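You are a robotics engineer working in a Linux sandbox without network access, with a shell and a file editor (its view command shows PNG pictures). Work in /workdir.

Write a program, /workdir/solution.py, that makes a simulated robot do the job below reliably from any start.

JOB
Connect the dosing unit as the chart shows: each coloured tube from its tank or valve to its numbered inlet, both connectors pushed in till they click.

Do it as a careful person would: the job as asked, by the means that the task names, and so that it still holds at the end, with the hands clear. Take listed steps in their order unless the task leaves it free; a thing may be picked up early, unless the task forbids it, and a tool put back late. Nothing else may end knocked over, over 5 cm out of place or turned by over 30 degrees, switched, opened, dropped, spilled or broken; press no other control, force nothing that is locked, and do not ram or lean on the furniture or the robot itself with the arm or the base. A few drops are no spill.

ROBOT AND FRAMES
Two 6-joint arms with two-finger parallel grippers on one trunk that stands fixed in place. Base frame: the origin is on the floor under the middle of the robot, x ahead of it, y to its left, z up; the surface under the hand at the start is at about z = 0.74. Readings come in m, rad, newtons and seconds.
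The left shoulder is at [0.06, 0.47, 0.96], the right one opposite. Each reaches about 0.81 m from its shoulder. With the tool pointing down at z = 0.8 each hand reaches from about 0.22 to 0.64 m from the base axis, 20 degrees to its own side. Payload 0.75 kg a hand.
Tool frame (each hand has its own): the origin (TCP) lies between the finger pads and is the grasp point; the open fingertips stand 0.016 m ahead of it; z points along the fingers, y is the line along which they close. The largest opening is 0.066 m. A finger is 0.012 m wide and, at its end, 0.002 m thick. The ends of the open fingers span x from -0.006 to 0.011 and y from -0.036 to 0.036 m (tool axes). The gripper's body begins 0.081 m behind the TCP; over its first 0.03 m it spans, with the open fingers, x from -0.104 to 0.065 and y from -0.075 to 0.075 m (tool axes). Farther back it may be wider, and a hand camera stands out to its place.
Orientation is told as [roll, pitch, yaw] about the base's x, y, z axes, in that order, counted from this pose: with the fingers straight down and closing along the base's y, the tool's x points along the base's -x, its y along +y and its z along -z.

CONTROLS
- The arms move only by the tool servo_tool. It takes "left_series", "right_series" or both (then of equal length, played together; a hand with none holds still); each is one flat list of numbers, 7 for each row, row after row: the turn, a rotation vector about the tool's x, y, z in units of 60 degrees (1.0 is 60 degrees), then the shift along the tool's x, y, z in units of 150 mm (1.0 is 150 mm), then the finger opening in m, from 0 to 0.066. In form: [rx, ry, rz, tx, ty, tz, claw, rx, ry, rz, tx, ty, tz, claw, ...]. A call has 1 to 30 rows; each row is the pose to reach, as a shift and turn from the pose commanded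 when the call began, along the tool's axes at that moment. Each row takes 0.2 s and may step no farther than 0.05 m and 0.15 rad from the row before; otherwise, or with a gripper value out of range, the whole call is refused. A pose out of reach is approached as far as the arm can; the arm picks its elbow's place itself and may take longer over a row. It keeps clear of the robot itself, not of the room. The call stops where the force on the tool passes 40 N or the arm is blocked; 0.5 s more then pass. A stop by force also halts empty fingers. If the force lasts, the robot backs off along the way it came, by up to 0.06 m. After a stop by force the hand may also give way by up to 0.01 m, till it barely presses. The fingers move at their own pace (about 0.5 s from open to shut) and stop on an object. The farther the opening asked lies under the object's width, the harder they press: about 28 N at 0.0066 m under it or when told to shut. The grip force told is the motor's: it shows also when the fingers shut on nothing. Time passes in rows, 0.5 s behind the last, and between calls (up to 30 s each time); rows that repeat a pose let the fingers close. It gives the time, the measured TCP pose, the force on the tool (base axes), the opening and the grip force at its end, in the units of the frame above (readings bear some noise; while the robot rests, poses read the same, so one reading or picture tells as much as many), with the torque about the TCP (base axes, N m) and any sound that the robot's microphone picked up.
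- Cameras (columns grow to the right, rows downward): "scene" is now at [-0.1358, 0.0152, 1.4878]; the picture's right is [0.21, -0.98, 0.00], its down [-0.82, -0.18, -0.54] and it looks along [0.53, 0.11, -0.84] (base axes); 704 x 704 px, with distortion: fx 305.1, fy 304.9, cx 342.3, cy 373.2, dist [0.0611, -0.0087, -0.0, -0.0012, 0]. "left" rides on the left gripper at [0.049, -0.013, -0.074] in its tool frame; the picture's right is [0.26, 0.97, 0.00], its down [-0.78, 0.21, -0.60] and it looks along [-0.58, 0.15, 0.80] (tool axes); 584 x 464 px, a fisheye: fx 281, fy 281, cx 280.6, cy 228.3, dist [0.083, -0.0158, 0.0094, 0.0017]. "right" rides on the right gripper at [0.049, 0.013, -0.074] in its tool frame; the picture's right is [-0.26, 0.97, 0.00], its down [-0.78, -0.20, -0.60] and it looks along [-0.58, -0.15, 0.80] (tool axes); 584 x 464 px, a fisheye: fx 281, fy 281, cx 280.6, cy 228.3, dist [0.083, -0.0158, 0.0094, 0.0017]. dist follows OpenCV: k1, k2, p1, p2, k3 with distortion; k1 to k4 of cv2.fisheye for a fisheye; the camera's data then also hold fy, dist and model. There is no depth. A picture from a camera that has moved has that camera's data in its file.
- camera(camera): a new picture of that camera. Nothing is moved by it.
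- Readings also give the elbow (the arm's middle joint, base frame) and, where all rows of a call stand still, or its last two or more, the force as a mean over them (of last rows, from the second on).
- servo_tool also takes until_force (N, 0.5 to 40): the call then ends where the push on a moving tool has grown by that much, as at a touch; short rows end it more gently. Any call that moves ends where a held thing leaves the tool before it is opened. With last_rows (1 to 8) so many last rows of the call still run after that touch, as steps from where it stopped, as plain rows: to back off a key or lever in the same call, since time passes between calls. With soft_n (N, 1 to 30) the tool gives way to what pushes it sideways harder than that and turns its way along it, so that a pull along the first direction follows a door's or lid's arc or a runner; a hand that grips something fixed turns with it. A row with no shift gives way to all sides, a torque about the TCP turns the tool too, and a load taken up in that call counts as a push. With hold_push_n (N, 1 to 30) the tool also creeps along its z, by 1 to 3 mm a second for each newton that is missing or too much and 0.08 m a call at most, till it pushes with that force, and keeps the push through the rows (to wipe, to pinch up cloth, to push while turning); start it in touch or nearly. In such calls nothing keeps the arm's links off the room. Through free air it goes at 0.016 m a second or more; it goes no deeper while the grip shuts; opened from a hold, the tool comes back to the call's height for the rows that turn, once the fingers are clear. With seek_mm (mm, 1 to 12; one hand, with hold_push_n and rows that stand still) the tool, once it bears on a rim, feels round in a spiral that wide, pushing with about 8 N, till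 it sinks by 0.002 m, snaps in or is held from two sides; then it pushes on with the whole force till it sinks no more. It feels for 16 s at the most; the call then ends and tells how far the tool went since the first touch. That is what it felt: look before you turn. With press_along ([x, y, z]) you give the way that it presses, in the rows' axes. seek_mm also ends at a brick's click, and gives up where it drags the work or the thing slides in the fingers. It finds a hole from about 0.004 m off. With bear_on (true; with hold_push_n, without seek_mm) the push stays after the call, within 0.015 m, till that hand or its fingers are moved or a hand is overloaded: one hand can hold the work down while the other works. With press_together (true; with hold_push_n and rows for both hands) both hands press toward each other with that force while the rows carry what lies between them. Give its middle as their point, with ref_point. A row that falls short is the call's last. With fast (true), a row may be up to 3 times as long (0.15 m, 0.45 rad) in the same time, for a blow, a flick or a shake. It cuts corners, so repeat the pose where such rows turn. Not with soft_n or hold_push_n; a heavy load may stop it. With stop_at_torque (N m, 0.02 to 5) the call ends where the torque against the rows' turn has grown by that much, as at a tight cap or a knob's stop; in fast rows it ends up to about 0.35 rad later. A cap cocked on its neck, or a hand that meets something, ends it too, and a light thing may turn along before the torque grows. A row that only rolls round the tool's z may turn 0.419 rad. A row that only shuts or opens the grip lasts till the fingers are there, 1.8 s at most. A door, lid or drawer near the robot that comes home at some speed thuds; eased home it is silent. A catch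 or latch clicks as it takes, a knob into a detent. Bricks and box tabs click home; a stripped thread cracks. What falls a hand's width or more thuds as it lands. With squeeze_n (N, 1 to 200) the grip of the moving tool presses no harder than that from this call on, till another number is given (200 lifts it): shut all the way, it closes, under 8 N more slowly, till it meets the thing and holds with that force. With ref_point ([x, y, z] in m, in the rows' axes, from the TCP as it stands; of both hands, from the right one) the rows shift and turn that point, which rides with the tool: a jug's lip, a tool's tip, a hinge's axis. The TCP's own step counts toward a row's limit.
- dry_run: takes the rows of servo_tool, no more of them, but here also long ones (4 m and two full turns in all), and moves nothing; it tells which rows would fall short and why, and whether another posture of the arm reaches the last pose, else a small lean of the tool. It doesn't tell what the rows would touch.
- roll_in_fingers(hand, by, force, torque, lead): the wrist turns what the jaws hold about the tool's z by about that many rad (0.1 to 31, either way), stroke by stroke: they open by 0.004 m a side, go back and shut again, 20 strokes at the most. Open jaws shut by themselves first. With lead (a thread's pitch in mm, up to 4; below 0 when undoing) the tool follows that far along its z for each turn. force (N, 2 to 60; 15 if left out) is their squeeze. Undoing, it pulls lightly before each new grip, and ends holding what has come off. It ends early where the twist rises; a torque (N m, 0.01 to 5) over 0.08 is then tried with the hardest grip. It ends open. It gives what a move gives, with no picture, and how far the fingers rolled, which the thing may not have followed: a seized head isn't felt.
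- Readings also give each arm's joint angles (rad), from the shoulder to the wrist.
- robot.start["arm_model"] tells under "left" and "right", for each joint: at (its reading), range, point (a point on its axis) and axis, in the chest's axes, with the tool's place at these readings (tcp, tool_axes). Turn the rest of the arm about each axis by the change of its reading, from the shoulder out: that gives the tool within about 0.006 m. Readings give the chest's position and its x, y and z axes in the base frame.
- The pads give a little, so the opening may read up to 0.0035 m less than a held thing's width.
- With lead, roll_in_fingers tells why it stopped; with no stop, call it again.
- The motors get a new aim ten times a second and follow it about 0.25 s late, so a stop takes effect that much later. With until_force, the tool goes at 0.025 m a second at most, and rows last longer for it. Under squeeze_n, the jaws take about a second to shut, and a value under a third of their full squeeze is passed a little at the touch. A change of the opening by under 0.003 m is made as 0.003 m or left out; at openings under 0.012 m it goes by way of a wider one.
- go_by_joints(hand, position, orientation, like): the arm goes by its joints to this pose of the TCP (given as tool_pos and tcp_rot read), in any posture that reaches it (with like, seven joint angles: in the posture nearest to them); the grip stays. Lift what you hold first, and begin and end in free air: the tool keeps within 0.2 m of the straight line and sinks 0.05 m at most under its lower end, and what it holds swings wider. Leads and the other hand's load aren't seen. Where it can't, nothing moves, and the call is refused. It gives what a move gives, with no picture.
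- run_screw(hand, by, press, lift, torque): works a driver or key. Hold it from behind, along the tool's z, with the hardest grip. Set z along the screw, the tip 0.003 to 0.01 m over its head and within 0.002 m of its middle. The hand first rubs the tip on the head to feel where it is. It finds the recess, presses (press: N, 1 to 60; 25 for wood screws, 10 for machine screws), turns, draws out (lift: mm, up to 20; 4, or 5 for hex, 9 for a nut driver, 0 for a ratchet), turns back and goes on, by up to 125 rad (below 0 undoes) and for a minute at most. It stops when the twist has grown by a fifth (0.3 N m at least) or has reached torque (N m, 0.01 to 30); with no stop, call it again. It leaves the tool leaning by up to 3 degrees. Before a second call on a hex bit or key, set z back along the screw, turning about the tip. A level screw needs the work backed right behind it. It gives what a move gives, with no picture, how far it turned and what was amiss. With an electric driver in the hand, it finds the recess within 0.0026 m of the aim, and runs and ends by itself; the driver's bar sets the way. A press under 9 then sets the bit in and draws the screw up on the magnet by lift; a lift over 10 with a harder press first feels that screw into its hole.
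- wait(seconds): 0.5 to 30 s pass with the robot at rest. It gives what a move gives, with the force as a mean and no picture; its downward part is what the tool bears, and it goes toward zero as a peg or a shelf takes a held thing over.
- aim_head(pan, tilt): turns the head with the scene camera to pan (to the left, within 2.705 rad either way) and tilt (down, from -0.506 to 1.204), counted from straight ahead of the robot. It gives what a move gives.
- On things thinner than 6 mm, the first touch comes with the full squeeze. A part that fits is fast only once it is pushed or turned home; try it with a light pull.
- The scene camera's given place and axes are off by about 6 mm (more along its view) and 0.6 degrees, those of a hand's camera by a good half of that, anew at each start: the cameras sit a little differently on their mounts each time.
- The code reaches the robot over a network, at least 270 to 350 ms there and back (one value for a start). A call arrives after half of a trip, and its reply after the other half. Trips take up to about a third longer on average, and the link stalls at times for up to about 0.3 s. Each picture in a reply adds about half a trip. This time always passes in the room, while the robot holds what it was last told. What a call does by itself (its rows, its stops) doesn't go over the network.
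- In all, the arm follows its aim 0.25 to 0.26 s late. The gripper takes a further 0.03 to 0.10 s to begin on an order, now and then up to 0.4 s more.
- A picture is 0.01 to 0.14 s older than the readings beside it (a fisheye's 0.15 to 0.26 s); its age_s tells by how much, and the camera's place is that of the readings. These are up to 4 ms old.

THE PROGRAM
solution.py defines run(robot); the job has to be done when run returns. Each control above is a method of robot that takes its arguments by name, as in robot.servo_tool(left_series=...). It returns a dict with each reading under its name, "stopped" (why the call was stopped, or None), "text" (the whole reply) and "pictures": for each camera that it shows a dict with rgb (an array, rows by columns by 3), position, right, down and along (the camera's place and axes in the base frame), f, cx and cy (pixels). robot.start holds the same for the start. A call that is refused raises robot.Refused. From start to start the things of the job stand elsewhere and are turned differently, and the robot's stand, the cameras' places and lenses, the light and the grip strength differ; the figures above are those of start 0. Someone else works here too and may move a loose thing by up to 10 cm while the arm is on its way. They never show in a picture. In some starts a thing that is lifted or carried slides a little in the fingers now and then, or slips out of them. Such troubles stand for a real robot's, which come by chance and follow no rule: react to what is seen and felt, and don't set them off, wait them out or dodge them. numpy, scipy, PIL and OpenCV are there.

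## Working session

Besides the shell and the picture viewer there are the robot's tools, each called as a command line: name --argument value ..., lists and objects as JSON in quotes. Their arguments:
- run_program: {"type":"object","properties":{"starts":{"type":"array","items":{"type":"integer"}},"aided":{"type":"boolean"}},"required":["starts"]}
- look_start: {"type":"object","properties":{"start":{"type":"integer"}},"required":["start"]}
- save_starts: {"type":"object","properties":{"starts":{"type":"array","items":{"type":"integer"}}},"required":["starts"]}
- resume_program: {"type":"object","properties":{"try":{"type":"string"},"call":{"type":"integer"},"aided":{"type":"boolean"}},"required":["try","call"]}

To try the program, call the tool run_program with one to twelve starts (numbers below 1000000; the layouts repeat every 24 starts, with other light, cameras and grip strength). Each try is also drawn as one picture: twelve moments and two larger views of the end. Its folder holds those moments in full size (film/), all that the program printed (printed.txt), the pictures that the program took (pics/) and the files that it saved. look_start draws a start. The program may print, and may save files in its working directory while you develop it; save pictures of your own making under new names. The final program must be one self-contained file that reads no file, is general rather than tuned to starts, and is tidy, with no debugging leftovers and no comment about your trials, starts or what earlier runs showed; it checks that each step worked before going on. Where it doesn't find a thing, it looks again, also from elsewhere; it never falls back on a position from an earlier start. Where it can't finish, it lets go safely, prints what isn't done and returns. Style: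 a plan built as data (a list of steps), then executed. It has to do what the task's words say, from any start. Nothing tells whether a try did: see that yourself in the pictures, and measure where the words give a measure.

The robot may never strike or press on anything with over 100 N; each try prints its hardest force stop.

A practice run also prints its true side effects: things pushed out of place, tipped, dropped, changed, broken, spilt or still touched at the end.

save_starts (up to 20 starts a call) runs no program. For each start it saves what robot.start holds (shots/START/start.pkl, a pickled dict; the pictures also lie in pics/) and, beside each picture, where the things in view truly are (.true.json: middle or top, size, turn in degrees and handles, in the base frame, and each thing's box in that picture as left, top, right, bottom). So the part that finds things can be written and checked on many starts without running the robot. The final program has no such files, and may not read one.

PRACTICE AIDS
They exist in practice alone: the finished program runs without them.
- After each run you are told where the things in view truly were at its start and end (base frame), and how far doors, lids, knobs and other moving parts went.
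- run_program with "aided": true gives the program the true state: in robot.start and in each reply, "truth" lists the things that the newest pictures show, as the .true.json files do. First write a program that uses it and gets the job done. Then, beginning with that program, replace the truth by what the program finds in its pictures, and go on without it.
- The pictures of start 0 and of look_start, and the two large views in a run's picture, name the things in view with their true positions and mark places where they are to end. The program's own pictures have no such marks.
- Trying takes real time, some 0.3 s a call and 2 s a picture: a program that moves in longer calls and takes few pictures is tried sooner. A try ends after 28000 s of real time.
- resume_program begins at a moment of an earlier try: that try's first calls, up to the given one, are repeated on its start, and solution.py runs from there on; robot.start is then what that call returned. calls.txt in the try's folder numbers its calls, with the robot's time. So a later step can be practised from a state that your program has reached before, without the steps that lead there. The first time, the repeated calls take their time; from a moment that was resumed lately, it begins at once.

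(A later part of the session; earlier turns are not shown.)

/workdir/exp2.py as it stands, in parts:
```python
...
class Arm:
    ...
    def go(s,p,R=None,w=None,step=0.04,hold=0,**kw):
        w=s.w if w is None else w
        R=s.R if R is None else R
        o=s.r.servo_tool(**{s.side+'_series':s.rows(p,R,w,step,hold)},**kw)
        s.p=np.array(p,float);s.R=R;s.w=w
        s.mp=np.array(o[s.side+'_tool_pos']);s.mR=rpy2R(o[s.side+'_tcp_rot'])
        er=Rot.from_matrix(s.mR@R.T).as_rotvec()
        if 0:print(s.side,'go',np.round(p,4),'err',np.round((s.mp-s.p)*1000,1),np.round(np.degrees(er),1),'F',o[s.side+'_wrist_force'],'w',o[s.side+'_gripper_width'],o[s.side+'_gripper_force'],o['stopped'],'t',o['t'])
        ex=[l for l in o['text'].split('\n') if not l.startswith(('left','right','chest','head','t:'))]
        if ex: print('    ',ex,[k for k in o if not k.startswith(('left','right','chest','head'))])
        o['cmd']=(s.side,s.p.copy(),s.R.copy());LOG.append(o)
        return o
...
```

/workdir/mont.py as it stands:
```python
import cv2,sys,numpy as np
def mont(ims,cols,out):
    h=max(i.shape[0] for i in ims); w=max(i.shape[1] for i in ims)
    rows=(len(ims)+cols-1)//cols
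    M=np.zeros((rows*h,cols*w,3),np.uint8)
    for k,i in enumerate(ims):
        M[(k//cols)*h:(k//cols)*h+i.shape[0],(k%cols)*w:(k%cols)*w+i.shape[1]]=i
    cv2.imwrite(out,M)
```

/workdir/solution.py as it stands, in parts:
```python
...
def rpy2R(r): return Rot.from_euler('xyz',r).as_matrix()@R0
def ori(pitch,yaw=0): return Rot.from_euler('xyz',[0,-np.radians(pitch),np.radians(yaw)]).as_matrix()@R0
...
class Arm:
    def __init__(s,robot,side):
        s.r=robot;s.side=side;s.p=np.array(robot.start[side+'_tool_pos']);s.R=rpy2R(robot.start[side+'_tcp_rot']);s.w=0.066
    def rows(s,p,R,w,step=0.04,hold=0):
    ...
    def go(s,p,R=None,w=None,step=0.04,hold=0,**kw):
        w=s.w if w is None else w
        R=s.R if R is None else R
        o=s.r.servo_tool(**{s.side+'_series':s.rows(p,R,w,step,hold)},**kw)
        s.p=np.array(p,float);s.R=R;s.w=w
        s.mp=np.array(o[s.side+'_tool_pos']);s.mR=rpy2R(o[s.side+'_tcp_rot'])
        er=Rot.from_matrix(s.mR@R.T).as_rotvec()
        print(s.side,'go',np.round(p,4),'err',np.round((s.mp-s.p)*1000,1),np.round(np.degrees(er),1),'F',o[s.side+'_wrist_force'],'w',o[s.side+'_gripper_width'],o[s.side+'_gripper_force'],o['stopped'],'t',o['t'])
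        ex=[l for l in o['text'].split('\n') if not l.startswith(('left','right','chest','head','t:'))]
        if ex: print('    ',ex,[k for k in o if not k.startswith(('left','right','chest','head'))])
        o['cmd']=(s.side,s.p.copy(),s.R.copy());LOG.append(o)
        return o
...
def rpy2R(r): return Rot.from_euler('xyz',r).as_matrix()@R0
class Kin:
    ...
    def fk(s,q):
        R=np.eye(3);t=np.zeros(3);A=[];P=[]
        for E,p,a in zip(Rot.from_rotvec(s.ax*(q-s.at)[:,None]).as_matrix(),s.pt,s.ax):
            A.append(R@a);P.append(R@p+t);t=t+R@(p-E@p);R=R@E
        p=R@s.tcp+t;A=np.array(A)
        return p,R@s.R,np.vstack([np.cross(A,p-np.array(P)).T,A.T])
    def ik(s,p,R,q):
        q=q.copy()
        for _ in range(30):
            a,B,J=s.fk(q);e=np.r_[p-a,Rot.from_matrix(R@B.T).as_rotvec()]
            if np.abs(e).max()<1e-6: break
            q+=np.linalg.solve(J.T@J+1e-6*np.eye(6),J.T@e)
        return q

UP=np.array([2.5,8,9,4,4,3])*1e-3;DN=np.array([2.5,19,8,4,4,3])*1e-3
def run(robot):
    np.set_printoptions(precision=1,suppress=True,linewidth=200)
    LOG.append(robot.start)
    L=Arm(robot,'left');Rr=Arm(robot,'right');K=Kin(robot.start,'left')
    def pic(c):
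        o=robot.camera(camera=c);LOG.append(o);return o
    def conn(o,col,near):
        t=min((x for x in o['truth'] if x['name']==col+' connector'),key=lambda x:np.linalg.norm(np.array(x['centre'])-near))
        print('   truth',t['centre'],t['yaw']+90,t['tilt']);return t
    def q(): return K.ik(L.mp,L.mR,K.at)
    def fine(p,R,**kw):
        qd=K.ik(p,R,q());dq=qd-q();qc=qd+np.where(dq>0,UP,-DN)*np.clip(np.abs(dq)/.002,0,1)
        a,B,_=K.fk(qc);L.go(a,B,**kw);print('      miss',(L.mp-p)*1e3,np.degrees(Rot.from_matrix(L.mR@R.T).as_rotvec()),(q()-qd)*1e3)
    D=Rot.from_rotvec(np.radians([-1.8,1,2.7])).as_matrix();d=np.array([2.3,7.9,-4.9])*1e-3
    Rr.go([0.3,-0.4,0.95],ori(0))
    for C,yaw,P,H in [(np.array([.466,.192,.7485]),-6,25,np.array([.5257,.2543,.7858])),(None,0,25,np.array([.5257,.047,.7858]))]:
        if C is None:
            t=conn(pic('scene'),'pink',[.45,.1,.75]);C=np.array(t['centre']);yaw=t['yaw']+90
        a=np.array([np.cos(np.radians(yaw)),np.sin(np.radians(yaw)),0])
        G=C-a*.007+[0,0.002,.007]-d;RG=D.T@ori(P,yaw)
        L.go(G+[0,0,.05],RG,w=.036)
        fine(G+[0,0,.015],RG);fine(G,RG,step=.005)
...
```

```bash
cd /workdir; cp solution.py exp3.py; grep -v 'stops so far' runs/006_start0/printed.txt | head -62 | cut -c1-300 | sed 's/left go \[[^]]*\]//'
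```

```text
right go [ 0.3 -0.4  0.9] err [ 2.7 -0.3  0.5] [0.3 0.5 0.2] F [3.3, 0.7, 0.3] w 0.066 0.1 None t 2.3
 err [ 0.9 -1.   6.4] [-0.6 -0.1  0.1] F [1.2, 0.5, 1.3] w 0.036 0.1 None t 4.5
 err [ 1.8 -0.1  6.8] [-0.5 -0.3  0.4] F [0.0, -0.5, 0.5] w 0.036 0.1 None t 5.8
      miss [-2.2  1.7  0.8] [0.  0.2 0.1] [-0.2 -7.3  9.3  6.1  0.9 -3.8]
 err [-1.4  1.2  3.2] [0.1 0.3 0.2] F [-2.7, 1.4, 2.0] w 0.036 0.2 None t 7.3
      miss [ 0.3 -0.7  1.7] [-0.1  0.2  0. ] [ -0.2  -2.9  -3.7  16.1   4.8 -15.1]
 err [-0.1  0.9  3.3] [0.  0.  0.1] F [-2.9, 1.8, 2.7] w 0.0156 28.4 None t 9.2
 err [ 1.4 -0.1 -8.7] [0.2 0.5 0.1] F [3.0, -3.2, -3.3] w 0.0156 28.0 None t 10.6
 err [-0.2 -0.8 -5.7] [0.5 0.8 0.4] F [3.3, -2.9, -2.7] w 0.0156 28.0 None t 11.8
   truth [0.464, 0.249, 0.782] -1.0 90
 err [-1.4  0.4  3.1] [-0.   0.2 -0. ] F [-3.2, 2.4, 1.3] w 0.0156 27.5 None t 13.4
      miss [ 0.8 -0.5  1.6] [-0.3  0.2  0. ] [ -2.8  -2.4  -4.8  22.4   2.6 -22. ]
   truth [0.478, 0.254, 0.788] -1.0 90
 err [ 3.1 -0.2  5.2] [-0.4 -0.5  0.1] F [0.6, 0.4, 2.1] w 0.0156 28.5 None t 15.1
      miss [-1.   1.  -0.6] [-0.   0.1 -0.1] [-1.9 -1.7  5.3  2.6 -4.  -5.1]
   truth [0.476, 0.255, 0.785] -1.0 90
 err [-1.3 -0.8  1.8] [-0.   0.1 -0. ] F [-2.6, 2.7, 0.5] w 0.0156 28.1 None t 16.7
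      miss [ 0.2 -0.2 -0. ] [0.1 0.3 0.2] [ 0.1  2.  -6.1 12.2  8.4 -9.5]
   truth [0.487, 0.254, 0.786] -1.0 90
 err [-2.4 -1.9  2. ] [-0.   0.2  0.1] F [-2.9, 1.3, 1.6] w 0.0156 28.2 None t 18.2
      miss [-0.2 -2.7  0.5] [-0.3  0.2  0.1] [ 3.8  1.3 -6.1 12.7  3.7 -4.7]
   truth [0.493, 0.252, 0.786] -1.0 90
 err [-0.6 -2.9 -6.8] [ 0.2  1.  -0. ] F [3.5, -1.8, -3.5] w 0.0156 28.2 None t 19.9
      miss [ 0.1 -2.1  0. ] [-0.3  0.3  0. ] [  1.2   2.6  -7.3  20.7   3.6 -16.3]
   truth [0.492, 0.252, 0.786] -1.0 90
 err [-4.7 -0.1  1.4] [-0.3  0.4  0.3] F [-10.8, 5.6, 4.7] w 0.0156 28.0 None t 22.5
      miss [-3.2  0.5 -0.5] [-0.2  0.6  0.6] [ 1.1 -3.8  5.5 16.4  5.5 -2.9]
   truth [0.501, 0.255, 0.785] 0.0 91
 err [-3.6  0.2  1.2] [-0.3  0.5  0. ] F [-8.1, 4.2, 4.4] w 0.0156 28.3 None t 24.6
      e [ -0.5   9.8 -10.4 -19.2  -0.2  13.6] tau [-0.1 -0.8  2.2  0.2  1.2  0. ] M [-0.1 -1.2  0. ]
   truth [0.506, 0.255, 0.785] 0.0 91
 err [-6.5 -0.   0.8] [-0.3  0.7  0.4] F [-14.1, 6.0, 8.6] w 0.0156 28.1 None t 26.7
      e [ -4.9  13.  -16.6 -19.   -4.9   2.5] tau [ 0.4 -1.9  3.4  0.4  2.   0.1] M [ 0.1 -1.1  0.7]
   truth [0.507, 0.255, 0.785] 0.0 92
 err [-9.8 -0.  -0.5] [0.2 1.4 0.6] F [-21.6, 9.1, 12.5] w 0.0156 28.1 None t 28.7
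      e [ -9.8  12.6 -17.3 -24.4 -19.4   2.9] tau [ 0.6 -2.3  5.5  0.7  3.3  0.1] M [0.4 0.4 1.1]
   truth [0.507, 0.254, 0.784] 1.0 94
 err [-12.8   0.1  -1.1] [0.2 1.7 0.8] F [-26.7, 10.9, 16.8] w 0.0156 28.0 None t 30.7
      e [-12.7  16.  -25.3 -24.  -21.2  -2.8] tau [ 0.9 -3.5  6.4  0.9  4.1  0.1] M [0.6 1.5 1.6]
   truth [0.507, 0.254, 0.784] 1.0 94
 err [-15.2   0.1  -2.1] [0.4 2.1 0.7] F [-28.5, 12.0, 16.2] w 0.0156 28.3 None t 32.7
      e [-14.9  17.  -29.2 -28.1 -25.3   1.1] tau [ 0.8 -2.8  7.5  0.9  4.5  0.1] M [0.8 1.8 1.4]
   truth [0.507, 0.254, 0.784] 2.0 94
 err [-15.4   0.4  -4.6] [0.6 2.3 0.7] F [-26.1, 11.5, 11.7] w 0.0156 27.2 None t 34.8
      e [-14.7  10.9 -27.2 -26.1 -26.3  -0.4] tau [ 0.5 -1.   7.7  0.9  4.3  0.1] M [0.1 1.3 0.8]
   truth [0.507, 0.254, 0.784] 2.0 94
 err [-16.4   1.   -6.3] [0.5 2.3 0.8] F [-25.5, 10.4, 10.2] w 0.0156 28.2 None t 36.8
      e [-13.7  10.3 -33.3 -23.4 -20.1  -5.1] tau [ 0.8 -0.5  7.7  0.9  4.2  0.1] M [0.4 0.7 1.3]
   truth [0.507, 0.254, 0.785] 1.0 93
 err [-17.1   1.4  -8.3] [0.8 2.7 0.2] F [-27.0, 10.5, 8.7] w 0.0152 28.0 None t 38.8
      e [-12.7   6.8 -33.3 -26.9 -21.1   8.3] tau [1.1 0.5 8.6 1.  4.5 0. ] M [0.  0.8 0.5]
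   truth [0.508, 0.254, 0.785] 1.0 93
 err [-23.    1.9  -8.3] [1.3 3.4 0.4] F [-5.9, 2.5, 9.7] w 0.0152 28.2 stopped in row 3 (left hand): the force on the tool passed its limit at 40 N (the readings are from after the stop); the commanded pose is now the measured one t 40.6
      e [-18.9  15.4 -45.9 -27.1 -34.2   3.5] tau [ 0.2 -3.8 -0.3 -0.1  0.7 -0. ] M [ 0.1  0.4 -0.4]
   truth [0.508, 0.254, 0.785] 1.0 93
 err [-21.8  -0.4  -8.9] [ 1.2  3.1 -0. ] F [1.5, -2.3, -1.0] w 0.0152 28.3 None t 42.5
 err [-22.1  -0.4  -8.8] [1.3 2.9 0.1] F [1.7, -1.4, -0.7] w 0.0284 0.1 None t 43.9
   truth [0.489, 0.252, 0.748] -2.0 90
 err [-18.7   0.1 -14.4] [1.3 3.5 0.1] F [3.0, -2.7, -2.7] w 0.0284 0.0 None t 45.7
   truth [0.489, 0.252, 0.748] -2.0 90
 err [-17.7  -2.    6.4] [1.1 2.6 0.2] F [3.4, -1.4, -0.4] w 0.0284 0.1 None t 48.3
   truth [0.46, 0.12, 0.748] -21.0 90
```

```bash
cd /workdir; python3 - <<'E'
import pickle
for r in ('004','006'):
    L=pickle.load(open(f'runs/{r}_start0/log.pkl','rb'))
    std=set(k for k in L[1] if k!='x')|{'taken','truth','arm_model'}
    for o in L:
        for k in o:
            if k not in std and 'allow' not in k and 'mean' not in k and 'so far' not in k and k not in L[0] and k!='cmd': print(r,o.get('t'),k,str(o[k])[:150])
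E
sed -n 14,30p runs/006_start0/calls.txt; python3 -c "
from mont import *
import glob
f=sorted(glob.glob('runs/006_start0/pics/*_left.png'))[1:]
ims=[cv2.resize(cv2.rotate(cv2.imread(f[i]),cv2.ROTATE_180)[140:340,220:420],None,fx=2,fy=2,interpolation=cv2.INTER_CUBIC) for i in [5,6,7,8,10,13,15,16]]
mont(ims,4,'v/a.png')
"
```

```text
004 11.7 stopped in row 2 (left hand) the force on the tool changed by as much as was asked; the commanded pose now lies on the row's line, as far along as the tool got
004 43.1 the left tool went since the first touch [0.0056, -0.0006, -0.0015]
004 43.1 stopped in row 10 (left hand) it sank and bears again, or is held from two sides; the commanded pose is now the measured one
004 79.6 left hand out of reach, approached as far as the arm can row 1 (row 1: joint 2 at its end (1 is at the shoulder); short by 0.01 m and 0.0 rad)
004 83.0 left hand out of reach, approached as far as the arm can row 1 (row 1: joint 2 at its end (1 is at the shoulder); short by 0.009 m and 0.0 rad)
004 84.8 left hand out of reach, approached as far as the arm can row 1 (row 1: joint 2 at its end (1 is at the shoulder); short by 0.006 m and 0.0 rad)
004 98.2 left hand out of reach, approached as far as the arm can row 1, 2, 3, 4, 5, 6, 7, 8, 9, 10 (row 1: joint 2 at its end (1 is at the shoulder); short by 0.0 m and 0.0 rad)
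006 40.6 stopped in row 3 (left hand) the force on the tool passed its limit at 40 N (the readings are from after the stop); the commanded pose is now the measured one
14 17.1 s camera
15 18.2 s servo_tool
16 18.6 s camera
17 19.9 s servo_tool
18 20.3 s camera
19 22.5 s servo_tool
20 22.9 s camera
21 24.6 s servo_tool
22 24.9 s camera
23 26.7 s servo_tool
24 27.1 s camera
25 28.7 s servo_tool
26 29.0 s camera
27 30.7 s servo_tool
28 31.1 s camera
29 32.7 s servo_tool
30 33.1 s camera
```

View /workdir/v/a.png

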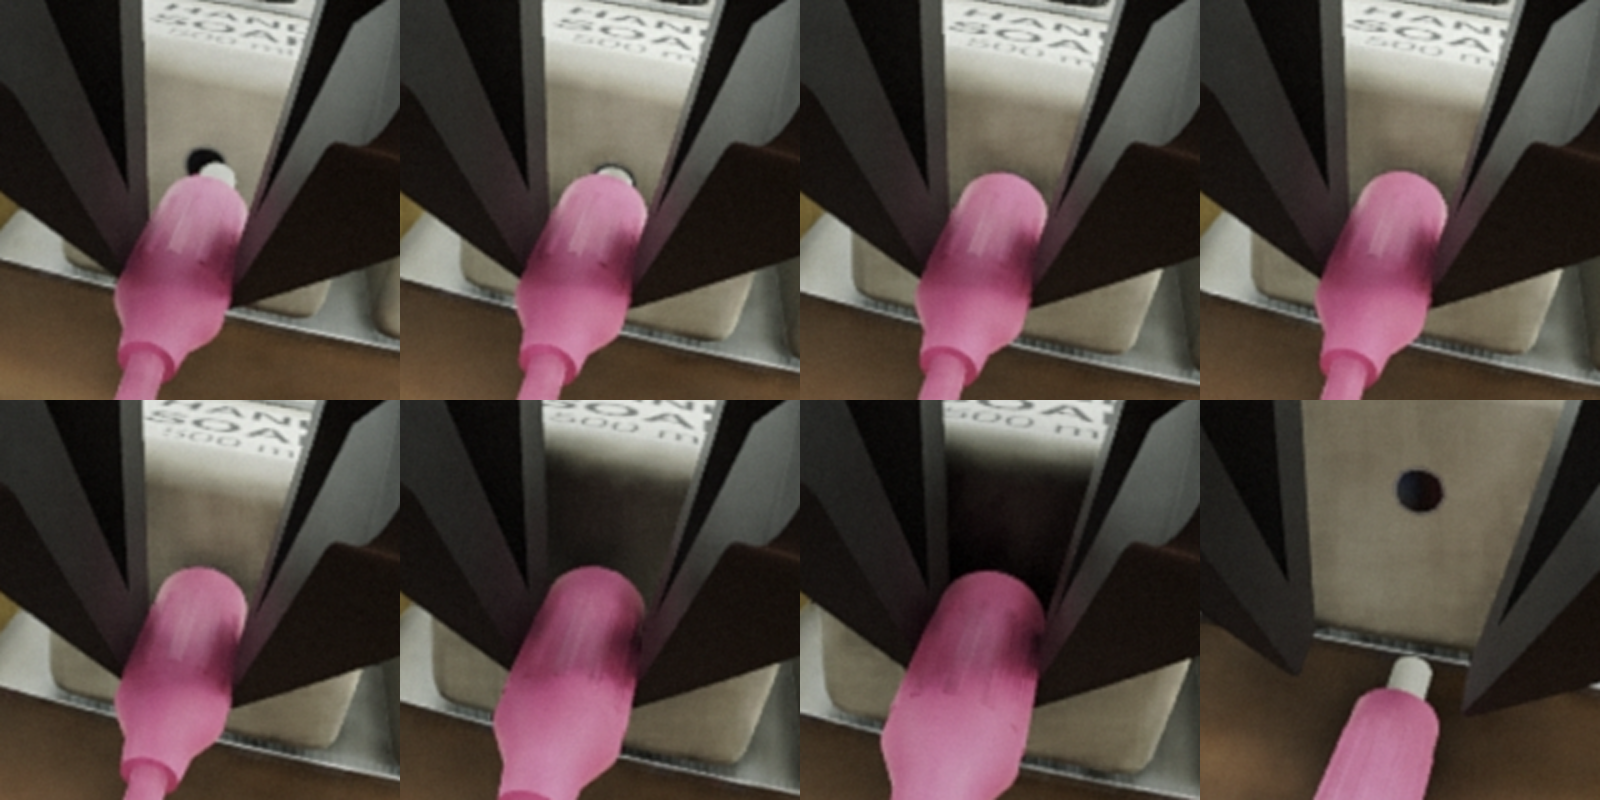

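```bash
cd /workdir; python3 - <<'E'
import pickle,re
for r in ('004','006'):
    L=pickle.load(open(f'runs/{r}_start0/log.pkl','rb'))
    S=set()
    for o in L:
        for l in o['text'].split('\n'): S.add(l.split(':')[0])
    print(S)
E
ls runs/004_start0/film; python3 -c "
import cv2
a=cv2.imread('/workdir/runs/004_start0/film.png');print(a.shape)"
```

```text
{'chest position', 'right_gripper_width', 'right_tcp_rot', 'left_gripper_width', 'taken', 'right_moment', 'right_gripper_force', 'left_mean force', 'left_tcp_rot', 'left_tool_pos', 'right_joint angles', 'right_wrist_force', 'right_elbow', 'left_moment', 'stopped in row 2 (left hand)', 'left_joint angles', "right joints allow a turn about the tool's z of", 'stopped in row 10 (left hand)', 'right_tool_pos', 'left_wrist_force', 'left hand out of reach, approached as far as the arm can', 'right_mean force', "left joints allow a turn about the tool's z of", 'left_elbow', 'left_gripper_force', 'chest axes', 'the left tool went since the first touch', 't', 'head pan, tilt'}
{'chest position', 'right_gripper_width', 'right_tcp_rot', 'left_gripper_width', 'taken', 'right_moment', 'right_gripper_force', 'stops so far', 'left_mean force', 'left_tcp_rot', 'left_tool_pos', 'right_joint angles', 'right_wrist_force', 'right_elbow', 'left_moment', 'left_joint angles', "right joints allow a turn about the tool's z of", 'right_tool_pos', 'left_wrist_force', 'right_mean force', "left joints allow a turn about the tool's z of", 'stopped in row 3 (left hand)', 'left_elbow', 'left_gripper_force', 'chest axes', 't', 'head pan, tilt'}
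00_0s.png
01_12s.png
02_17s.png
03_28s.png
04_43s.png
05_51s.png
06_58s.png
07_68s.png
08_80s.png
09_98s.png
10_104s.png
11_108s.png
(1000, 1280, 3)
```

View /workdir/runs/004_start0/film.png

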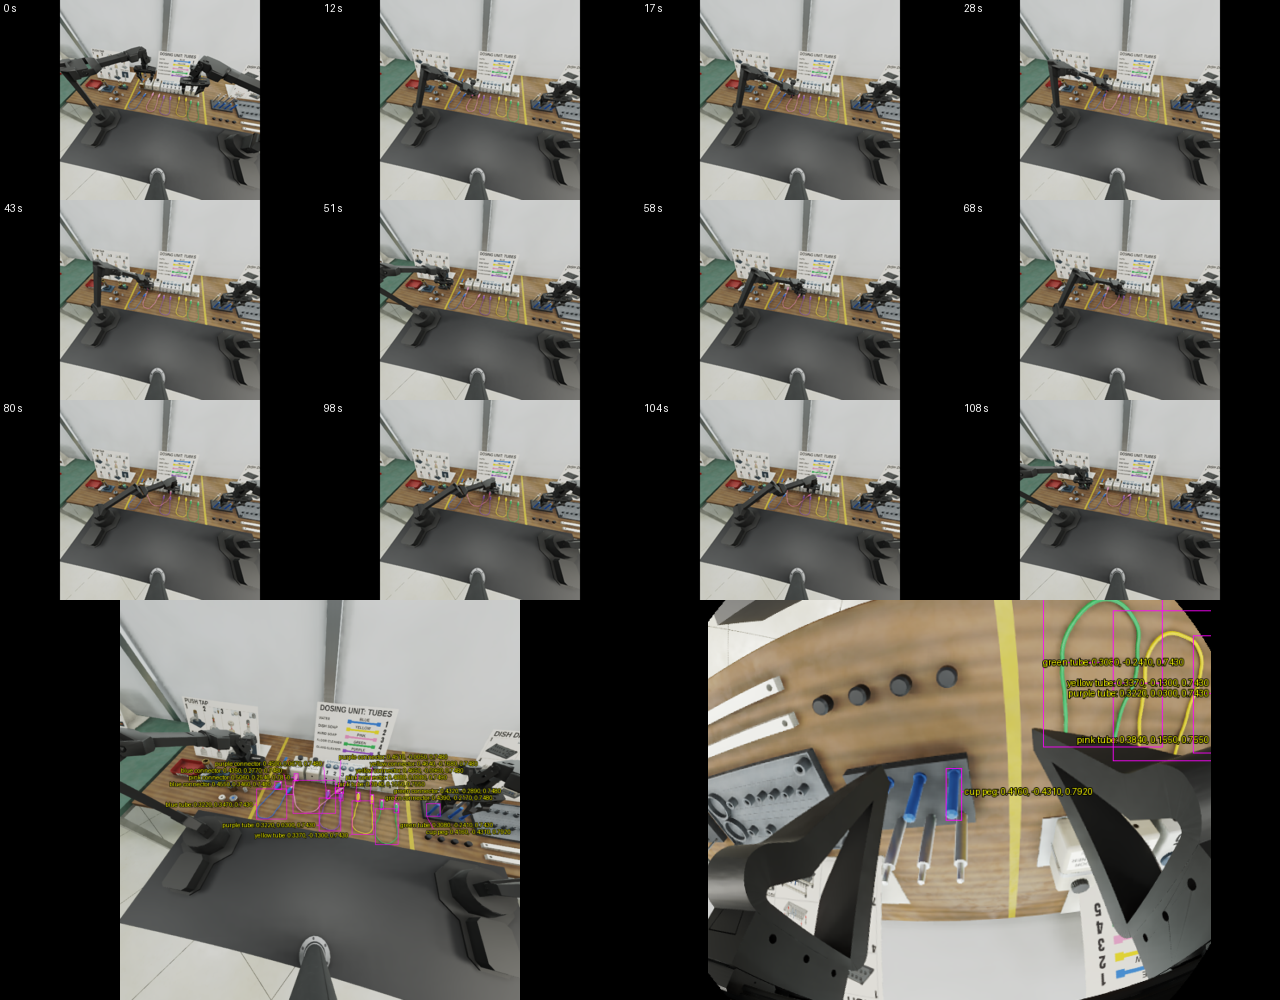

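```bash
cd /workdir
python3 - <<'E'
s=open('exp3.py').read()
s=s[:s.index('def run(robot)')].replace("        print(s.side,'go'","        if 0:print(s.side,'go'").replace("s.p=np.array(robot.start[side+'_tool_pos']);s.R=rpy2R(robot.start[side+'_tcp_rot']);","")
s+='''
def run(robot):
    np.set_printoptions(precision=1,suppress=True,linewidth=200)
    OL=pickle.load(open('/workdir/runs/006_start0/log.pkl','rb'))
    L=Arm(robot,'left');K=Kin(OL[0],'left')
    o=OL[17];L.p=o['cmd'][1];L.R=o['cmd'][2];L.w=0
    D=Rot.from_rotvec(np.radians([-1.8,1,2.7])).as_matrix();u=D.T@[1,0,0]
    def show(o,tag):
        t=min((x for x in robot.camera(camera='left')['truth'] if x['name']=='pink connector'),key=lambda x:np.linalg.norm(np.array(x['centre'])-[.51,.25,.78]))
        print(tag,t['centre'],t['yaw']+90,t['tilt'],o['left_tool_pos'],'F',np.array(o.get('left_mean force',o['left_wrist_force'])),o['stopped'])
    base=L.p+[0,.002,.006]
    for dx in list(range(4,24,2))+list(range(18,-14,-3)):
        show(L.go(base+u*dx*1e-3,hold=2),dx)
'''
open('solution.py','w').write(s)
E
```

```text
(no output)
```

resume_program --try "006_start0" --call 17 --aided true

```text
start 0: the program ran to its end; ended at 62 s after 42 calls; force stops 0; side effects: ds pink tube a is still touched; picture: runs/007_start0/film.png
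truly, at the start (base frame, m): green tube middle [0.308, -0.241, 0.743]; green connector middle [0.439, -0.217, 0.748], turned -95.0 degrees; green connector middle [0.432, -0.289, 0.748], turned -95.0 degrees; pink tube middle [0.335, 0.169, 0.743]; pink connector middle [0.466, 0.192, 0.748], turned -96.0 degrees; pink connector middle [0.459, 0.121, 0.748], turned -96.0 degrees; blue tube middle [0.322, 0.347, 0.743]; blue connector middle [0.455, 0.346, 0.748], turned -106.0 degrees; blue connector middle [0.435, 0.277, 0.748], turned -106.0 degrees; yellow tube middle [0.337, -0.13, 0.743]; yellow connector middle [0.465, -0.096, 0.748], turned -91.0 degrees; yellow connector middle [0.464, -0.168, 0.748], turned -91.0 degrees; purple tube middle [0.322, 0.029, 0.743]; purple connector middle [0.45, 0.067, 0.748], turned -89.0 degrees; purple connector middle [0.451, -0.005, 0.748], turned -89.0 degrees; return spring middle [0.386, 0.51, 0.751], turned -90.0 degrees
truly, at the end (base frame, m): green tube middle [0.308, -0.241, 0.743]; green connector middle [0.439, -0.217, 0.748], turned -95.0 degrees; green connector middle [0.432, -0.289, 0.748], turned -95.0 degrees; pink tube middle [0.348, 0.215, 0.754]; pink connector middle [0.48, 0.258, 0.792], turned -90.0 degrees; pink connector middle [0.46, 0.12, 0.748], turned -111.0 degrees; blue tube middle [0.322, 0.347, 0.743]; blue connector middle [0.455, 0.346, 0.748], turned -106.0 degrees; blue connector middle [0.435, 0.277, 0.748], turned -106.0 degrees; yellow tube middle [0.337, -0.13, 0.743]; yellow connector middle [0.465, -0.096, 0.748], turned -91.0 degrees; yellow connector middle [0.464, -0.168, 0.748], turned -91.0 degrees; purple tube middle [0.322, 0.029, 0.743]; purple connector middle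 [0.45, 0.067, 0.748], turned -89.0 degrees; purple connector middle [0.451, -0.005, 0.748], turned -89.0 degrees; cup peg middle [0.416, -0.431, 0.792], turned -90.0 degrees
4 [0.494, 0.258, 0.79] -1.0 90 [0.4859, 0.2539, 0.8035] F [ 0.8 -0.5 -3.1] None
6 [0.495, 0.256, 0.791] -1.0 90 [0.4875, 0.2531, 0.8054] F [-0.4 -0.1 -2.3] None
8 [0.497, 0.256, 0.793] -1.0 90 [0.4893, 0.253, 0.8071] F [-1.5  0.8 -1.8] None
10 [0.497, 0.256, 0.794] -1.0 90 [0.4896, 0.2524, 0.8078] F [-6.1  2.4 -1.4] None
12 [0.497, 0.256, 0.794] -1.0 90 [0.4897, 0.2521, 0.8081] F [-9.8  3.7 -0.3] None
14 [0.497, 0.255, 0.794] 0.0 90 [0.4899, 0.2519, 0.8082] F [-13.5   5.3   1.7] None
16 [0.497, 0.255, 0.794] 0.0 89 [0.4901, 0.2516, 0.8083] F [-15.4   5.7   2.7] None
18 [0.497, 0.254, 0.794] 0.0 89 [0.4901, 0.2508, 0.8076] F [-17.6   5.9   4.1] None
20 [0.497, 0.253, 0.793] 0.0 89 [0.4903, 0.2497, 0.8064] F [-20.9   6.7   5.2] None
22 [0.497, 0.252, 0.792] 0.0 90 [0.4905, 0.249, 0.8057] F [-21.9   7.6   5.1] None
18 [0.497, 0.252, 0.792] 0.0 90 [0.4904, 0.2488, 0.8056] F [-15.8   4.2   3.1] None
15 [0.497, 0.252, 0.791] 0.0 90 [0.4903, 0.2486, 0.8052] F [-10.4   1.3   2.7] None
12 [0.497, 0.252, 0.791] 0.0 90 [0.4901, 0.2485, 0.8045] F [-4.5 -1.1  0.8] None
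9 [0.497, 0.252, 0.79] 0.0 91 [0.4899, 0.2489, 0.804] F [ 1.6 -3.4 -2.3] None
6 [0.496, 0.256, 0.791] 0.0 91 [0.489, 0.2525, 0.8055] F [ 3.4 -2.5 -2.5] None
3 [0.494, 0.258, 0.791] 0.0 91 [0.4868, 0.2542, 0.8051] F [ 4.2 -2.5 -2.3] None
0 [0.491, 0.258, 0.792] 0.0 91 [0.4843, 0.2543, 0.8056] F [ 4.2 -2.4 -2.7] None
-3 [0.49, 0.259, 0.792] 0.0 91 [0.4827, 0.2549, 0.8056] F [ 3.9 -2.7 -2.3] None
-6 [0.486, 0.258, 0.792] 0.0 91 [0.4791, 0.2541, 0.8056] F [ 3.6 -2.6 -2.5] None
-9 [0.483, 0.257, 0.792] 0.0 91 [0.4756, 0.2535, 0.8061] F [ 4.1 -2.3 -2.6] None
-12 [0.48, 0.258, 0.792] 0.0 91 [0.4733, 0.2542, 0.8055] F [ 4.  -2.2 -2.4] None
```

```bash
cd /workdir; python3 - <<'E'
s=open('solution.py').read()
s=s.replace("OL[17]","OL[19]").replace("base=L.p+[0,.002,.006]","base=L.p+[0,0,0]").replace("list(range(4,24,2))+list(range(18,-14,-3))","[0,1,2,3,4,5,6,8,10,12,8,4,2,0,-2,-4,-6,-8,-10,-12,-14,-16,-18,-14,-10,-8,-6,-4,-2,0,2,4,6]")
open('solution.py','w').write(s)
E
```

```text
(no output)
```

resume_program --try "006_start0" --call 19 --aided true

```text
start 0: the program ran to its end; ended at 88 s after 66 calls; force stops 0; side effects: ds pink tube a is still touched; picture: runs/008_start0/film.png
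truly, at the start (base frame, m): green tube middle [0.308, -0.241, 0.743]; green connector middle [0.439, -0.217, 0.748], turned -95.0 degrees; green connector middle [0.432, -0.289, 0.748], turned -95.0 degrees; pink tube middle [0.335, 0.169, 0.743]; pink connector middle [0.466, 0.192, 0.748], turned -96.0 degrees; pink connector middle [0.459, 0.121, 0.748], turned -96.0 degrees; blue tube middle [0.322, 0.347, 0.743]; blue connector middle [0.455, 0.346, 0.748], turned -106.0 degrees; blue connector middle [0.435, 0.277, 0.748], turned -106.0 degrees; yellow tube middle [0.337, -0.13, 0.743]; yellow connector middle [0.465, -0.096, 0.748], turned -91.0 degrees; yellow connector middle [0.464, -0.168, 0.748], turned -91.0 degrees; purple tube middle [0.322, 0.029, 0.743]; purple connector middle [0.45, 0.067, 0.748], turned -89.0 degrees; purple connector middle [0.451, -0.005, 0.748], turned -89.0 degrees; return spring middle [0.386, 0.51, 0.751], turned -90.0 degrees
truly, at the end (base frame, m): green tube middle [0.308, -0.241, 0.743]; green connector middle [0.439, -0.217, 0.748], turned -95.0 degrees; green connector middle [0.432, -0.289, 0.748], turned -95.0 degrees; pink tube middle [0.36, 0.215, 0.752]; pink connector middle [0.505, 0.255, 0.784], turned -89.0 degrees; pink connector middle [0.46, 0.12, 0.748], turned -111.0 degrees; blue tube middle [0.322, 0.347, 0.743]; blue connector middle [0.455, 0.346, 0.748], turned -106.0 degrees; blue connector middle [0.435, 0.277, 0.748], turned -106.0 degrees; yellow tube middle [0.337, -0.13, 0.743]; yellow connector middle [0.465, -0.096, 0.748], turned -91.0 degrees; yellow connector middle [0.464, -0.168, 0.748], turned -91.0 degrees; purple tube middle [0.322, 0.029, 0.743]; purple connector middle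 [0.45, 0.067, 0.748], turned -89.0 degrees; purple connector middle [0.451, -0.005, 0.748], turned -89.0 degrees; cup peg middle [0.416, -0.431, 0.792], turned -90.0 degrees
 0.255, 0.785] 0.0 91 [0.4985, 0.2515, 0.7994] F [-6.4  3.5  2.7] None
3 [0.506, 0.255, 0.785] 0.0 91 [0.4989, 0.2515, 0.7994] F [-5.7  3.4  2.5] None
4 [0.507, 0.255, 0.785] 0.0 91 [0.4995, 0.2515, 0.7993] F [-8.2  4.4  3.9] None
5 [0.507, 0.255, 0.785] 0.0 91 [0.4998, 0.2515, 0.7992] F [-9.4  5.   4.5] None
6 [0.507, 0.255, 0.785] 0.0 91 [0.5, 0.2514, 0.7992] F [-10.    4.7   5.2] None
8 [0.507, 0.255, 0.785] 0.0 91 [0.5006, 0.2513, 0.799] F [-13.6   6.2   7.9] None
10 [0.508, 0.255, 0.785] 1.0 92 [0.5011, 0.2512, 0.7986] F [-17.    7.1   9.6] None
12 [0.508, 0.254, 0.785] 1.0 93 [0.5012, 0.2507, 0.798] F [-20.4   8.8  12. ] None
8 [0.508, 0.254, 0.785] 1.0 93 [0.5012, 0.2506, 0.7978] F [-13.6   4.4  10.9] None
4 [0.508, 0.254, 0.785] 1.0 94 [0.501, 0.2506, 0.7977] F [-5.3  1.6  8.4] None
2 [0.508, 0.254, 0.784] 1.0 94 [0.5009, 0.2507, 0.7977] F [-2.7  0.3  7.6] None
0 [0.508, 0.254, 0.785] 1.0 94 [0.5006, 0.2508, 0.7979] F [ 2.3 -1.2  3.8] None
-2 [0.508, 0.255, 0.785] 1.0 93 [0.5005, 0.251, 0.798] F [ 5.8 -3.2  2.1] None
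-4 [0.507, 0.255, 0.785] 1.0 93 [0.5002, 0.2511, 0.7981] F [ 9.3 -3.9 -0.5] None
-6 [0.507, 0.255, 0.785] 0.0 93 [0.5, 0.2512, 0.7981] F [12.9 -5.  -2.2] None
-8 [0.504, 0.255, 0.785] 0.0 93 [0.4969, 0.2514, 0.7983] F [10.  -4.1 -1.6] None
-10 [0.5, 0.255, 0.784] 0.0 93 [0.4931, 0.2513, 0.7979] F [ 4.  -1.3  0.7] None
-12 [0.496, 0.255, 0.782] 0.0 93 [0.4885, 0.2511, 0.7958] F [ 3.2 -1.9 -0.1] None
-14 [0.492, 0.256, 0.78] 0.0 92 [0.4853, 0.2527, 0.7933] F [ 3.  -1.9 -1.5] None
-16 [0.49, 0.257, 0.778] 0.0 92 [0.4825, 0.2535, 0.7915] F [ 3.6 -1.8 -2. ] None
-18 [0.488, 0.258, 0.777] 0.0 92 [0.4812, 0.2539, 0.7904] F [ 3.5 -2.1 -2.3] None
-14 [0.489, 0.256, 0.778] 0.0 92 [0.4822, 0.2524, 0.7917] F [-1.   0.8 -1.8] None
-10 [0.493, 0.255, 0.781] 0.0 93 [0.4853, 0.251, 0.7949] F [-1.6  1.1 -0.9] None
-8 [0.496, 0.254, 0.784] 0.0 93 [0.4884, 0.2501, 0.7971] F [-2.4  1.2  0.1] None
-6 [0.498, 0.254, 0.785] 0.0 93 [0.4912, 0.2502, 0.7987] F [-3.6  1.8  0.6] None
-4 [0.499, 0.255, 0.785] 0.0 93 [0.4923, 0.251, 0.7981] F [-5.   3.1  1.4] None
-2 [0.501, 0.255, 0.785] 0.0 93 [0.4939, 0.2512, 0.7981] F [-5.8  3.5  1.7] None
0 [0.502, 0.255, 0.785] 0.0 93 [0.4948, 0.2511, 0.7981] F [-9.8  5.   5. ] None
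2 [0.502, 0.255, 0.785] 0.0 93 [0.4954, 0.2511, 0.798] F [-11.6   5.5   5. ] None
4 [0.503, 0.255, 0.785] 1.0 93 [0.496, 0.2509, 0.7982] F [-13.3   6.2   6.3] None
6 [0.505, 0.255, 0.784] 1.0 94 [0.4984, 0.2511, 0.7977] F [-11.3   5.2   5. ] None
```

```bash
cd /workdir
python3 - <<'E'
s=open('solution.py').read()
s=s.replace("OL[19]","OL[21]")
s=s[:s.index("    base=L.p")]
s+='''    Rr=Arm(robot,'right');Rr.p=OL[1]['cmd'][1];Rr.R=OL[1]['cmd'][2]
    Rr.go([.42,-.1,.9],ori(20,50));Rr.go([.46,.05,.86],ori(20,70));robot.camera(camera='right')
    L.go(L.p-u*.003,w=.026,hold=2);show(L.go(L.p-u*.020-[0,0,.003],hold=2),'back');robot.camera(camera='right')
    o=L.go(L.p,w=0,hold=4);show(o,'shut');print(o['left_gripper_width'])
    for dx in range(16):
        o=L.go(L.p+u*.003+[0,0,.0003],hold=2);show(o,o['left_gripper_width'])
        if 'click' in o['text']: print(o['text'])
        if o['stopped']: break
    robot.camera(camera='right')
'''
open('solution.py','w').write(s)
E
```

```text
(no output)
```

resume_program --try "006_start0" --call 21 --aided true

```text
start 0: the program ran to its end; ended at 57 s after 30 calls; force stops 1, the hardest at 40 N; side effects: ds pink tube a is still touched; picture: runs/009_start0/film.png
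truly, at the start (base frame, m): green tube middle [0.308, -0.241, 0.743]; green connector middle [0.439, -0.217, 0.748], turned -95.0 degrees; green connector middle [0.432, -0.289, 0.748], turned -95.0 degrees; pink tube middle [0.335, 0.169, 0.743]; pink connector middle [0.466, 0.192, 0.748], turned -96.0 degrees; pink connector middle [0.459, 0.121, 0.748], turned -96.0 degrees; blue tube middle [0.322, 0.347, 0.743]; blue connector middle [0.455, 0.346, 0.748], turned -106.0 degrees; blue connector middle [0.435, 0.277, 0.748], turned -106.0 degrees; yellow tube middle [0.337, -0.13, 0.743]; yellow connector middle [0.465, -0.096, 0.748], turned -91.0 degrees; yellow connector middle [0.464, -0.168, 0.748], turned -91.0 degrees; purple tube middle [0.322, 0.029, 0.743]; purple connector middle [0.45, 0.067, 0.748], turned -89.0 degrees; purple connector middle [0.451, -0.005, 0.748], turned -89.0 degrees; return spring middle [0.386, 0.51, 0.751], turned -90.0 degrees
truly, at the end (base frame, m): green tube middle [0.308, -0.241, 0.743]; green connector middle [0.439, -0.217, 0.748], turned -95.0 degrees; green connector middle [0.432, -0.289, 0.748], turned -95.0 degrees; pink tube middle [0.362, 0.215, 0.752]; pink connector middle [0.508, 0.254, 0.785], turned -88.0 degrees; pink connector middle [0.46, 0.12, 0.748], turned -110.0 degrees; blue tube middle [0.322, 0.347, 0.743]; blue connector middle [0.455, 0.346, 0.748], turned -106.0 degrees; blue connector middle [0.435, 0.277, 0.748], turned -106.0 degrees; yellow tube middle [0.337, -0.13, 0.743]; yellow connector middle [0.465, -0.096, 0.748], turned -91.0 degrees; yellow connector middle [0.464, -0.168, 0.748], turned -91.0 degrees; purple tube middle [0.322, 0.029, 0.743]; purple connector middle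 [0.45, 0.067, 0.748], turned -89.0 degrees; purple connector middle [0.451, -0.005, 0.748], turned -89.0 degrees; furred cartridge middle [0.496, 0.525, 0.789], turned -90.0 degrees
back [0.507, 0.255, 0.785] 0.0 92 [0.4802, 0.2535, 0.788] F [ 3.5 -2.1 -2.5] None
shut [0.506, 0.255, 0.786] 0.0 91 [0.4788, 0.2514, 0.7883] F [ 3.6 -3.1 -0.3] None
0.0072
0.0072 [0.506, 0.255, 0.786] 0.0 91 [0.4787, 0.2514, 0.7885] F [ 1.2 -1.1 -0.2] None
0.0072 [0.506, 0.255, 0.786] 0.0 90 [0.4788, 0.2511, 0.7888] F [-5.3  1.9 -0.5] None
0.0072 [0.507, 0.255, 0.786] 1.0 89 [0.4792, 0.2506, 0.7901] F [-8.5  2.6  0.1] None
0.0072 [0.507, 0.254, 0.787] 2.0 89 [0.4796, 0.2502, 0.7904] F [-12.6   3.9  -0.1] None
0.0072 [0.507, 0.254, 0.786] 3.0 89 [0.4803, 0.2493, 0.79] F [-16.6   5.3   1.8] None
0.0072 [0.507, 0.254, 0.786] 3.0 90 [0.4807, 0.2486, 0.7886] F [-20.6   7.    3.1] None
0.0072 [0.508, 0.253, 0.786] 4.0 91 [0.4812, 0.2484, 0.7877] F [-25.1   8.8   5.5] None
0.0072 [0.508, 0.253, 0.785] 4.0 91 [0.4815, 0.2484, 0.7872] F [-28.1  10.1   7.6] None
0.0068 [0.508, 0.253, 0.785] 3.0 92 [0.4819, 0.2486, 0.7866] F [-33.1  11.9  10.1] None
     ['stops so far: 1, the hardest at 40 N', 'stopped in row 3 (left hand): the force on the tool passed its limit at 40 N (the readings are from after the stop); the commanded pose is now the measured one'] ['stopped', 'text', 't', 'stops so far', 'stopped in row 3 (left hand)', 'truth', 'pictures']
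0.0068 [0.508, 0.254, 0.785] 2.0 93 [0.4815, 0.2488, 0.7858] F [-36.4  13.5  11.3] stopped in row 3 (left hand): the force on the tool passed its limit at 40 N (the readings are from after the stop); the commanded pose is now the measured one
```

```bash
cd /workdir; python3 -c "
from mont import *
import glob
f=sorted(glob.glob('runs/009_start0/pics/*_right.png'))
print(f)
ims=[cv2.resize(cv2.rotate(cv2.imread(x),cv2.ROTATE_180)[170:370,200:400],None,fx=2.5,fy=2.5,interpolation=cv2.INTER_CUBIC) for x in f[-3:]]
mont(ims,3,'v/a.png')
"
```

```text
['runs/009_start0/pics/030_right.png', 'runs/009_start0/pics/035_right.png', 'runs/009_start0/pics/062_right.png']
```

View /workdir/v/a.png

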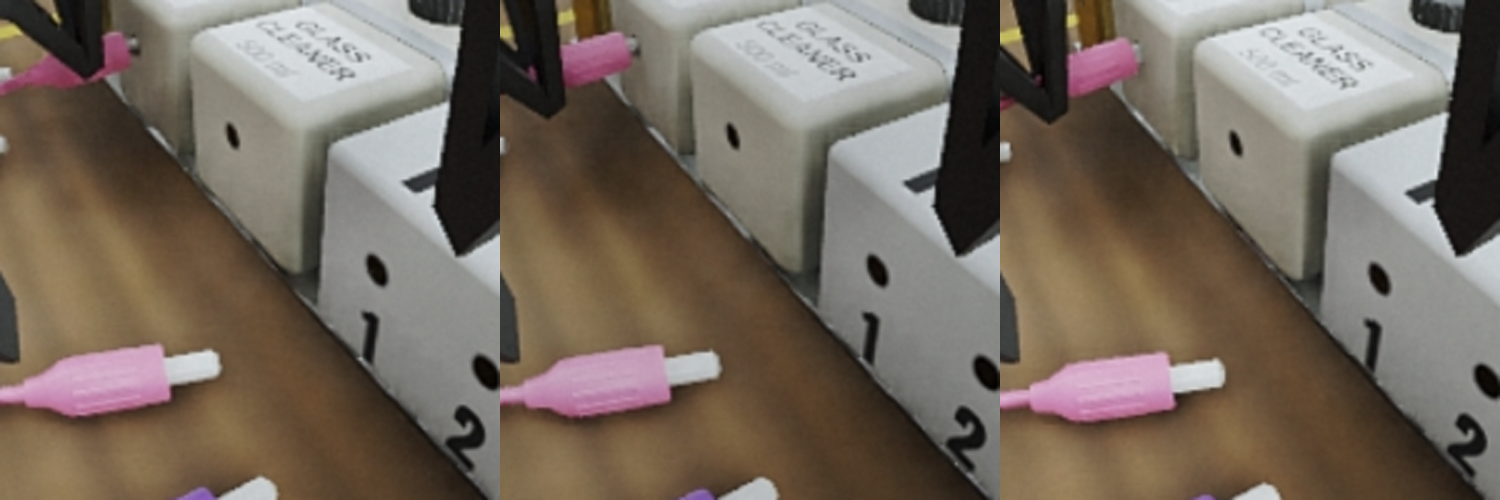

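```bash
cd /workdir; python3 - <<'E'
s=open('solution.py').read()
s=s[:s.index("    Rr=Arm(robot")]
s+='''    L.go(L.p-u*.003,w=.026,hold=2);show(L.go(L.p-u*.020+[0,-.001,.001],hold=2),'back')
    o=L.go(L.p,w=0,hold=4);show(o,'shut')
    KS=np.array([65,270,270,70,130,30.])
    q0=K.ik(L.mp,L.mR,K.at);J=K.fk(q0)[2]
    def push(F,M=(0,0,0)):
        e=J.T@np.r_[F,M]/KS
        p,R,_=K.fk(q0+e);o=L.go(p,R,hold=2);show(o,np.array(F))
        print('      e',e*1e3,'dq',(K.ik(L.mp,L.mR,K.at)-q0)*1e3,o['left_moment'])
        if 'click' in o['text']: print(o['text'])
        return o
    for f in (0,8,16,24,32,38): o=push(u*f)
    for d in ([0,6,0],[0,-6,0],[0,0,6],[0,0,-6],[0,0,0]):
        if o['stopped']: break
        o=push(u*38+d)
'''
open('solution.py','w').write(s)
E
```

```text
(no output)
```

resume_program --try "006_start0" --call 21 --aided true

```text
start 0: the program ran to its end; ended at 45 s after 19 calls; force stops 0; side effects: ds pink tube a is still touched; picture: runs/010_start0/film.png
truly, at the start (base frame, m): green tube middle [0.308, -0.241, 0.743]; green connector middle [0.439, -0.217, 0.748], turned -95.0 degrees; green connector middle [0.432, -0.289, 0.748], turned -95.0 degrees; pink tube middle [0.335, 0.169, 0.743]; pink connector middle [0.466, 0.192, 0.748], turned -96.0 degrees; pink connector middle [0.459, 0.121, 0.748], turned -96.0 degrees; blue tube middle [0.322, 0.347, 0.743]; blue connector middle [0.455, 0.346, 0.748], turned -106.0 degrees; blue connector middle [0.435, 0.277, 0.748], turned -106.0 degrees; yellow tube middle [0.337, -0.13, 0.743]; yellow connector middle [0.465, -0.096, 0.748], turned -91.0 degrees; yellow connector middle [0.464, -0.168, 0.748], turned -91.0 degrees; purple tube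 middle [0.322, 0.029, 0.743]; purple connector middle [0.45, 0.067, 0.748], turned -89.0 degrees; purple connector middle [0.451, -0.005, 0.748], turned -89.0 degrees; return spring middle [0.386, 0.51, 0.751], turned -90.0 degrees
truly, at the end (base frame, m): green tube middle [0.308, -0.241, 0.743]; green connector middle [0.439, -0.217, 0.748], turned -95.0 degrees; green connector middle [0.432, -0.289, 0.748], turned -95.0 degrees; pink tube middle [0.366, 0.219, 0.754]; pink connector middle [0.513, 0.255, 0.786], turned -90.0 degrees; pink connector middle [0.461, 0.12, 0.748], turned -112.0 degrees; blue tube middle [0.322, 0.347, 0.743]; blue connector middle [0.455, 0.346, 0.748], turned -106.0 degrees; blue connector middle [0.435, 0.277, 0.748], turned -106.0 degrees; yellow tube middle [0.337, -0.13, 0.743]; yellow connector middle [0.465, -0.096, 0.748], turned -91.0 degrees; yellow connector middle [0.464, -0.168, 0.748], turned -91.0 degrees; purple tube middle [0.322, 0.029, 0.743]; purple connector middle [0.45, 0.067, 0.748], turned -89.0 degrees; purple connector middle [0.451, -0.005, 0.748], turned -89.0 degrees; cup peg middle [0.416, -0.431, 0.792], turned -90.0 degrees
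back [0.506, 0.255, 0.785] 0.0 92 [0.4805, 0.2508, 0.7918] F [ 3.8 -2.4 -2.6] None
shut [0.506, 0.254, 0.785] 1.0 92 [0.4781, 0.2498, 0.7914] F [ 1.2 -1.9 -0.3] None
[ 0. -0.  0.] [0.506, 0.254, 0.785] 1.0 92 [0.4781, 0.25, 0.7916] F [-2.5  1.9  0.8] None
      e [0. 0. 0. 0. 0. 0.] dq [ -2.9  -0.4  -2.8  19.6   2.9 -15.8] [-0.05, -0.09, -0.04]
[ 8.  -0.4  0.1] [0.507, 0.255, 0.785] 1.0 91 [0.4784, 0.2504, 0.7918] F [-6.8  0.3  0.1] None
      e [-24.6  -4.5 -10.3  -7.8  -5.9   0. ] dq [ -3.3  -0.3  -3.9  18.4   5.3 -15.2] [0.11, 0.16, 0.05]
[16.  -0.8  0.3] [0.508, 0.255, 0.786] 0.0 91 [0.4798, 0.2519, 0.792] F [-12.4   0.7   0.1] None
      e [-49.3  -9.  -20.7 -15.7 -11.9   0. ] dq [ -8.5   0.1  -6.   24.    5.3 -30. ] [0.1, 0.14, -0.06]
     ['heard: snap'] ['stopped', 'text', 't', 'heard', 'truth', 'pictures']
[24.  -1.1  0.4] [0.513, 0.255, 0.787] -1.0 88 [0.4847, 0.2523, 0.7946] F [-15.6  -1.1  -3. ] None
      e [-73.9 -13.6 -31.  -23.5 -17.8   0. ] dq [-13.4   0.4 -13.9  11.1   2.  -26. ] [0.11, 0.27, -0.07]
[32.  -1.5  0.5] [0.513, 0.255, 0.787] 0.0 88 [0.4848, 0.2518, 0.7949] F [-23.6  -2.7  -4. ] None
      e [-98.6 -18.1 -41.4 -31.4 -23.8   0. ] dq [-13.6  -0.3 -13.9  14.1  -0.3 -19.9] [0.16, 0.29, -0.03]
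[38.  -1.8  0.6] [0.513, 0.255, 0.787] 0.0 88 [0.4849, 0.2517, 0.7948] F [-27.6  -1.7  -4.5] None
      e [-117.   -21.5  -49.1  -37.3  -28.3    0. ] dq [-14.3  -0.5 -12.7  14.5  -4.  -21.5] [0.2, 0.29, -0.05]
     ['stops so far: 1', 'stopped in row 3 (left hand): the arm was blocked; the commanded pose is now the measured one'] ['stopped', 'text', 't', 'stops so far', 'stopped in row 3 (left hand)', 'truth', 'pictures']
[38.   4.2  0.6] [0.513, 0.255, 0.786] 0.0 89 [0.4845, 0.2519, 0.7939] F [-30.5  -5.5  -5.3] stopped in row 3 (left hand): the arm was blocked; the commanded pose is now the measured one
      e [-155.6  -19.4  -44.2  -40.9  -20.2    0. ] dq [-14.5   0.5 -10.3  12.   -7.5 -16. ] [0.08, 0.08, 0.09]
```

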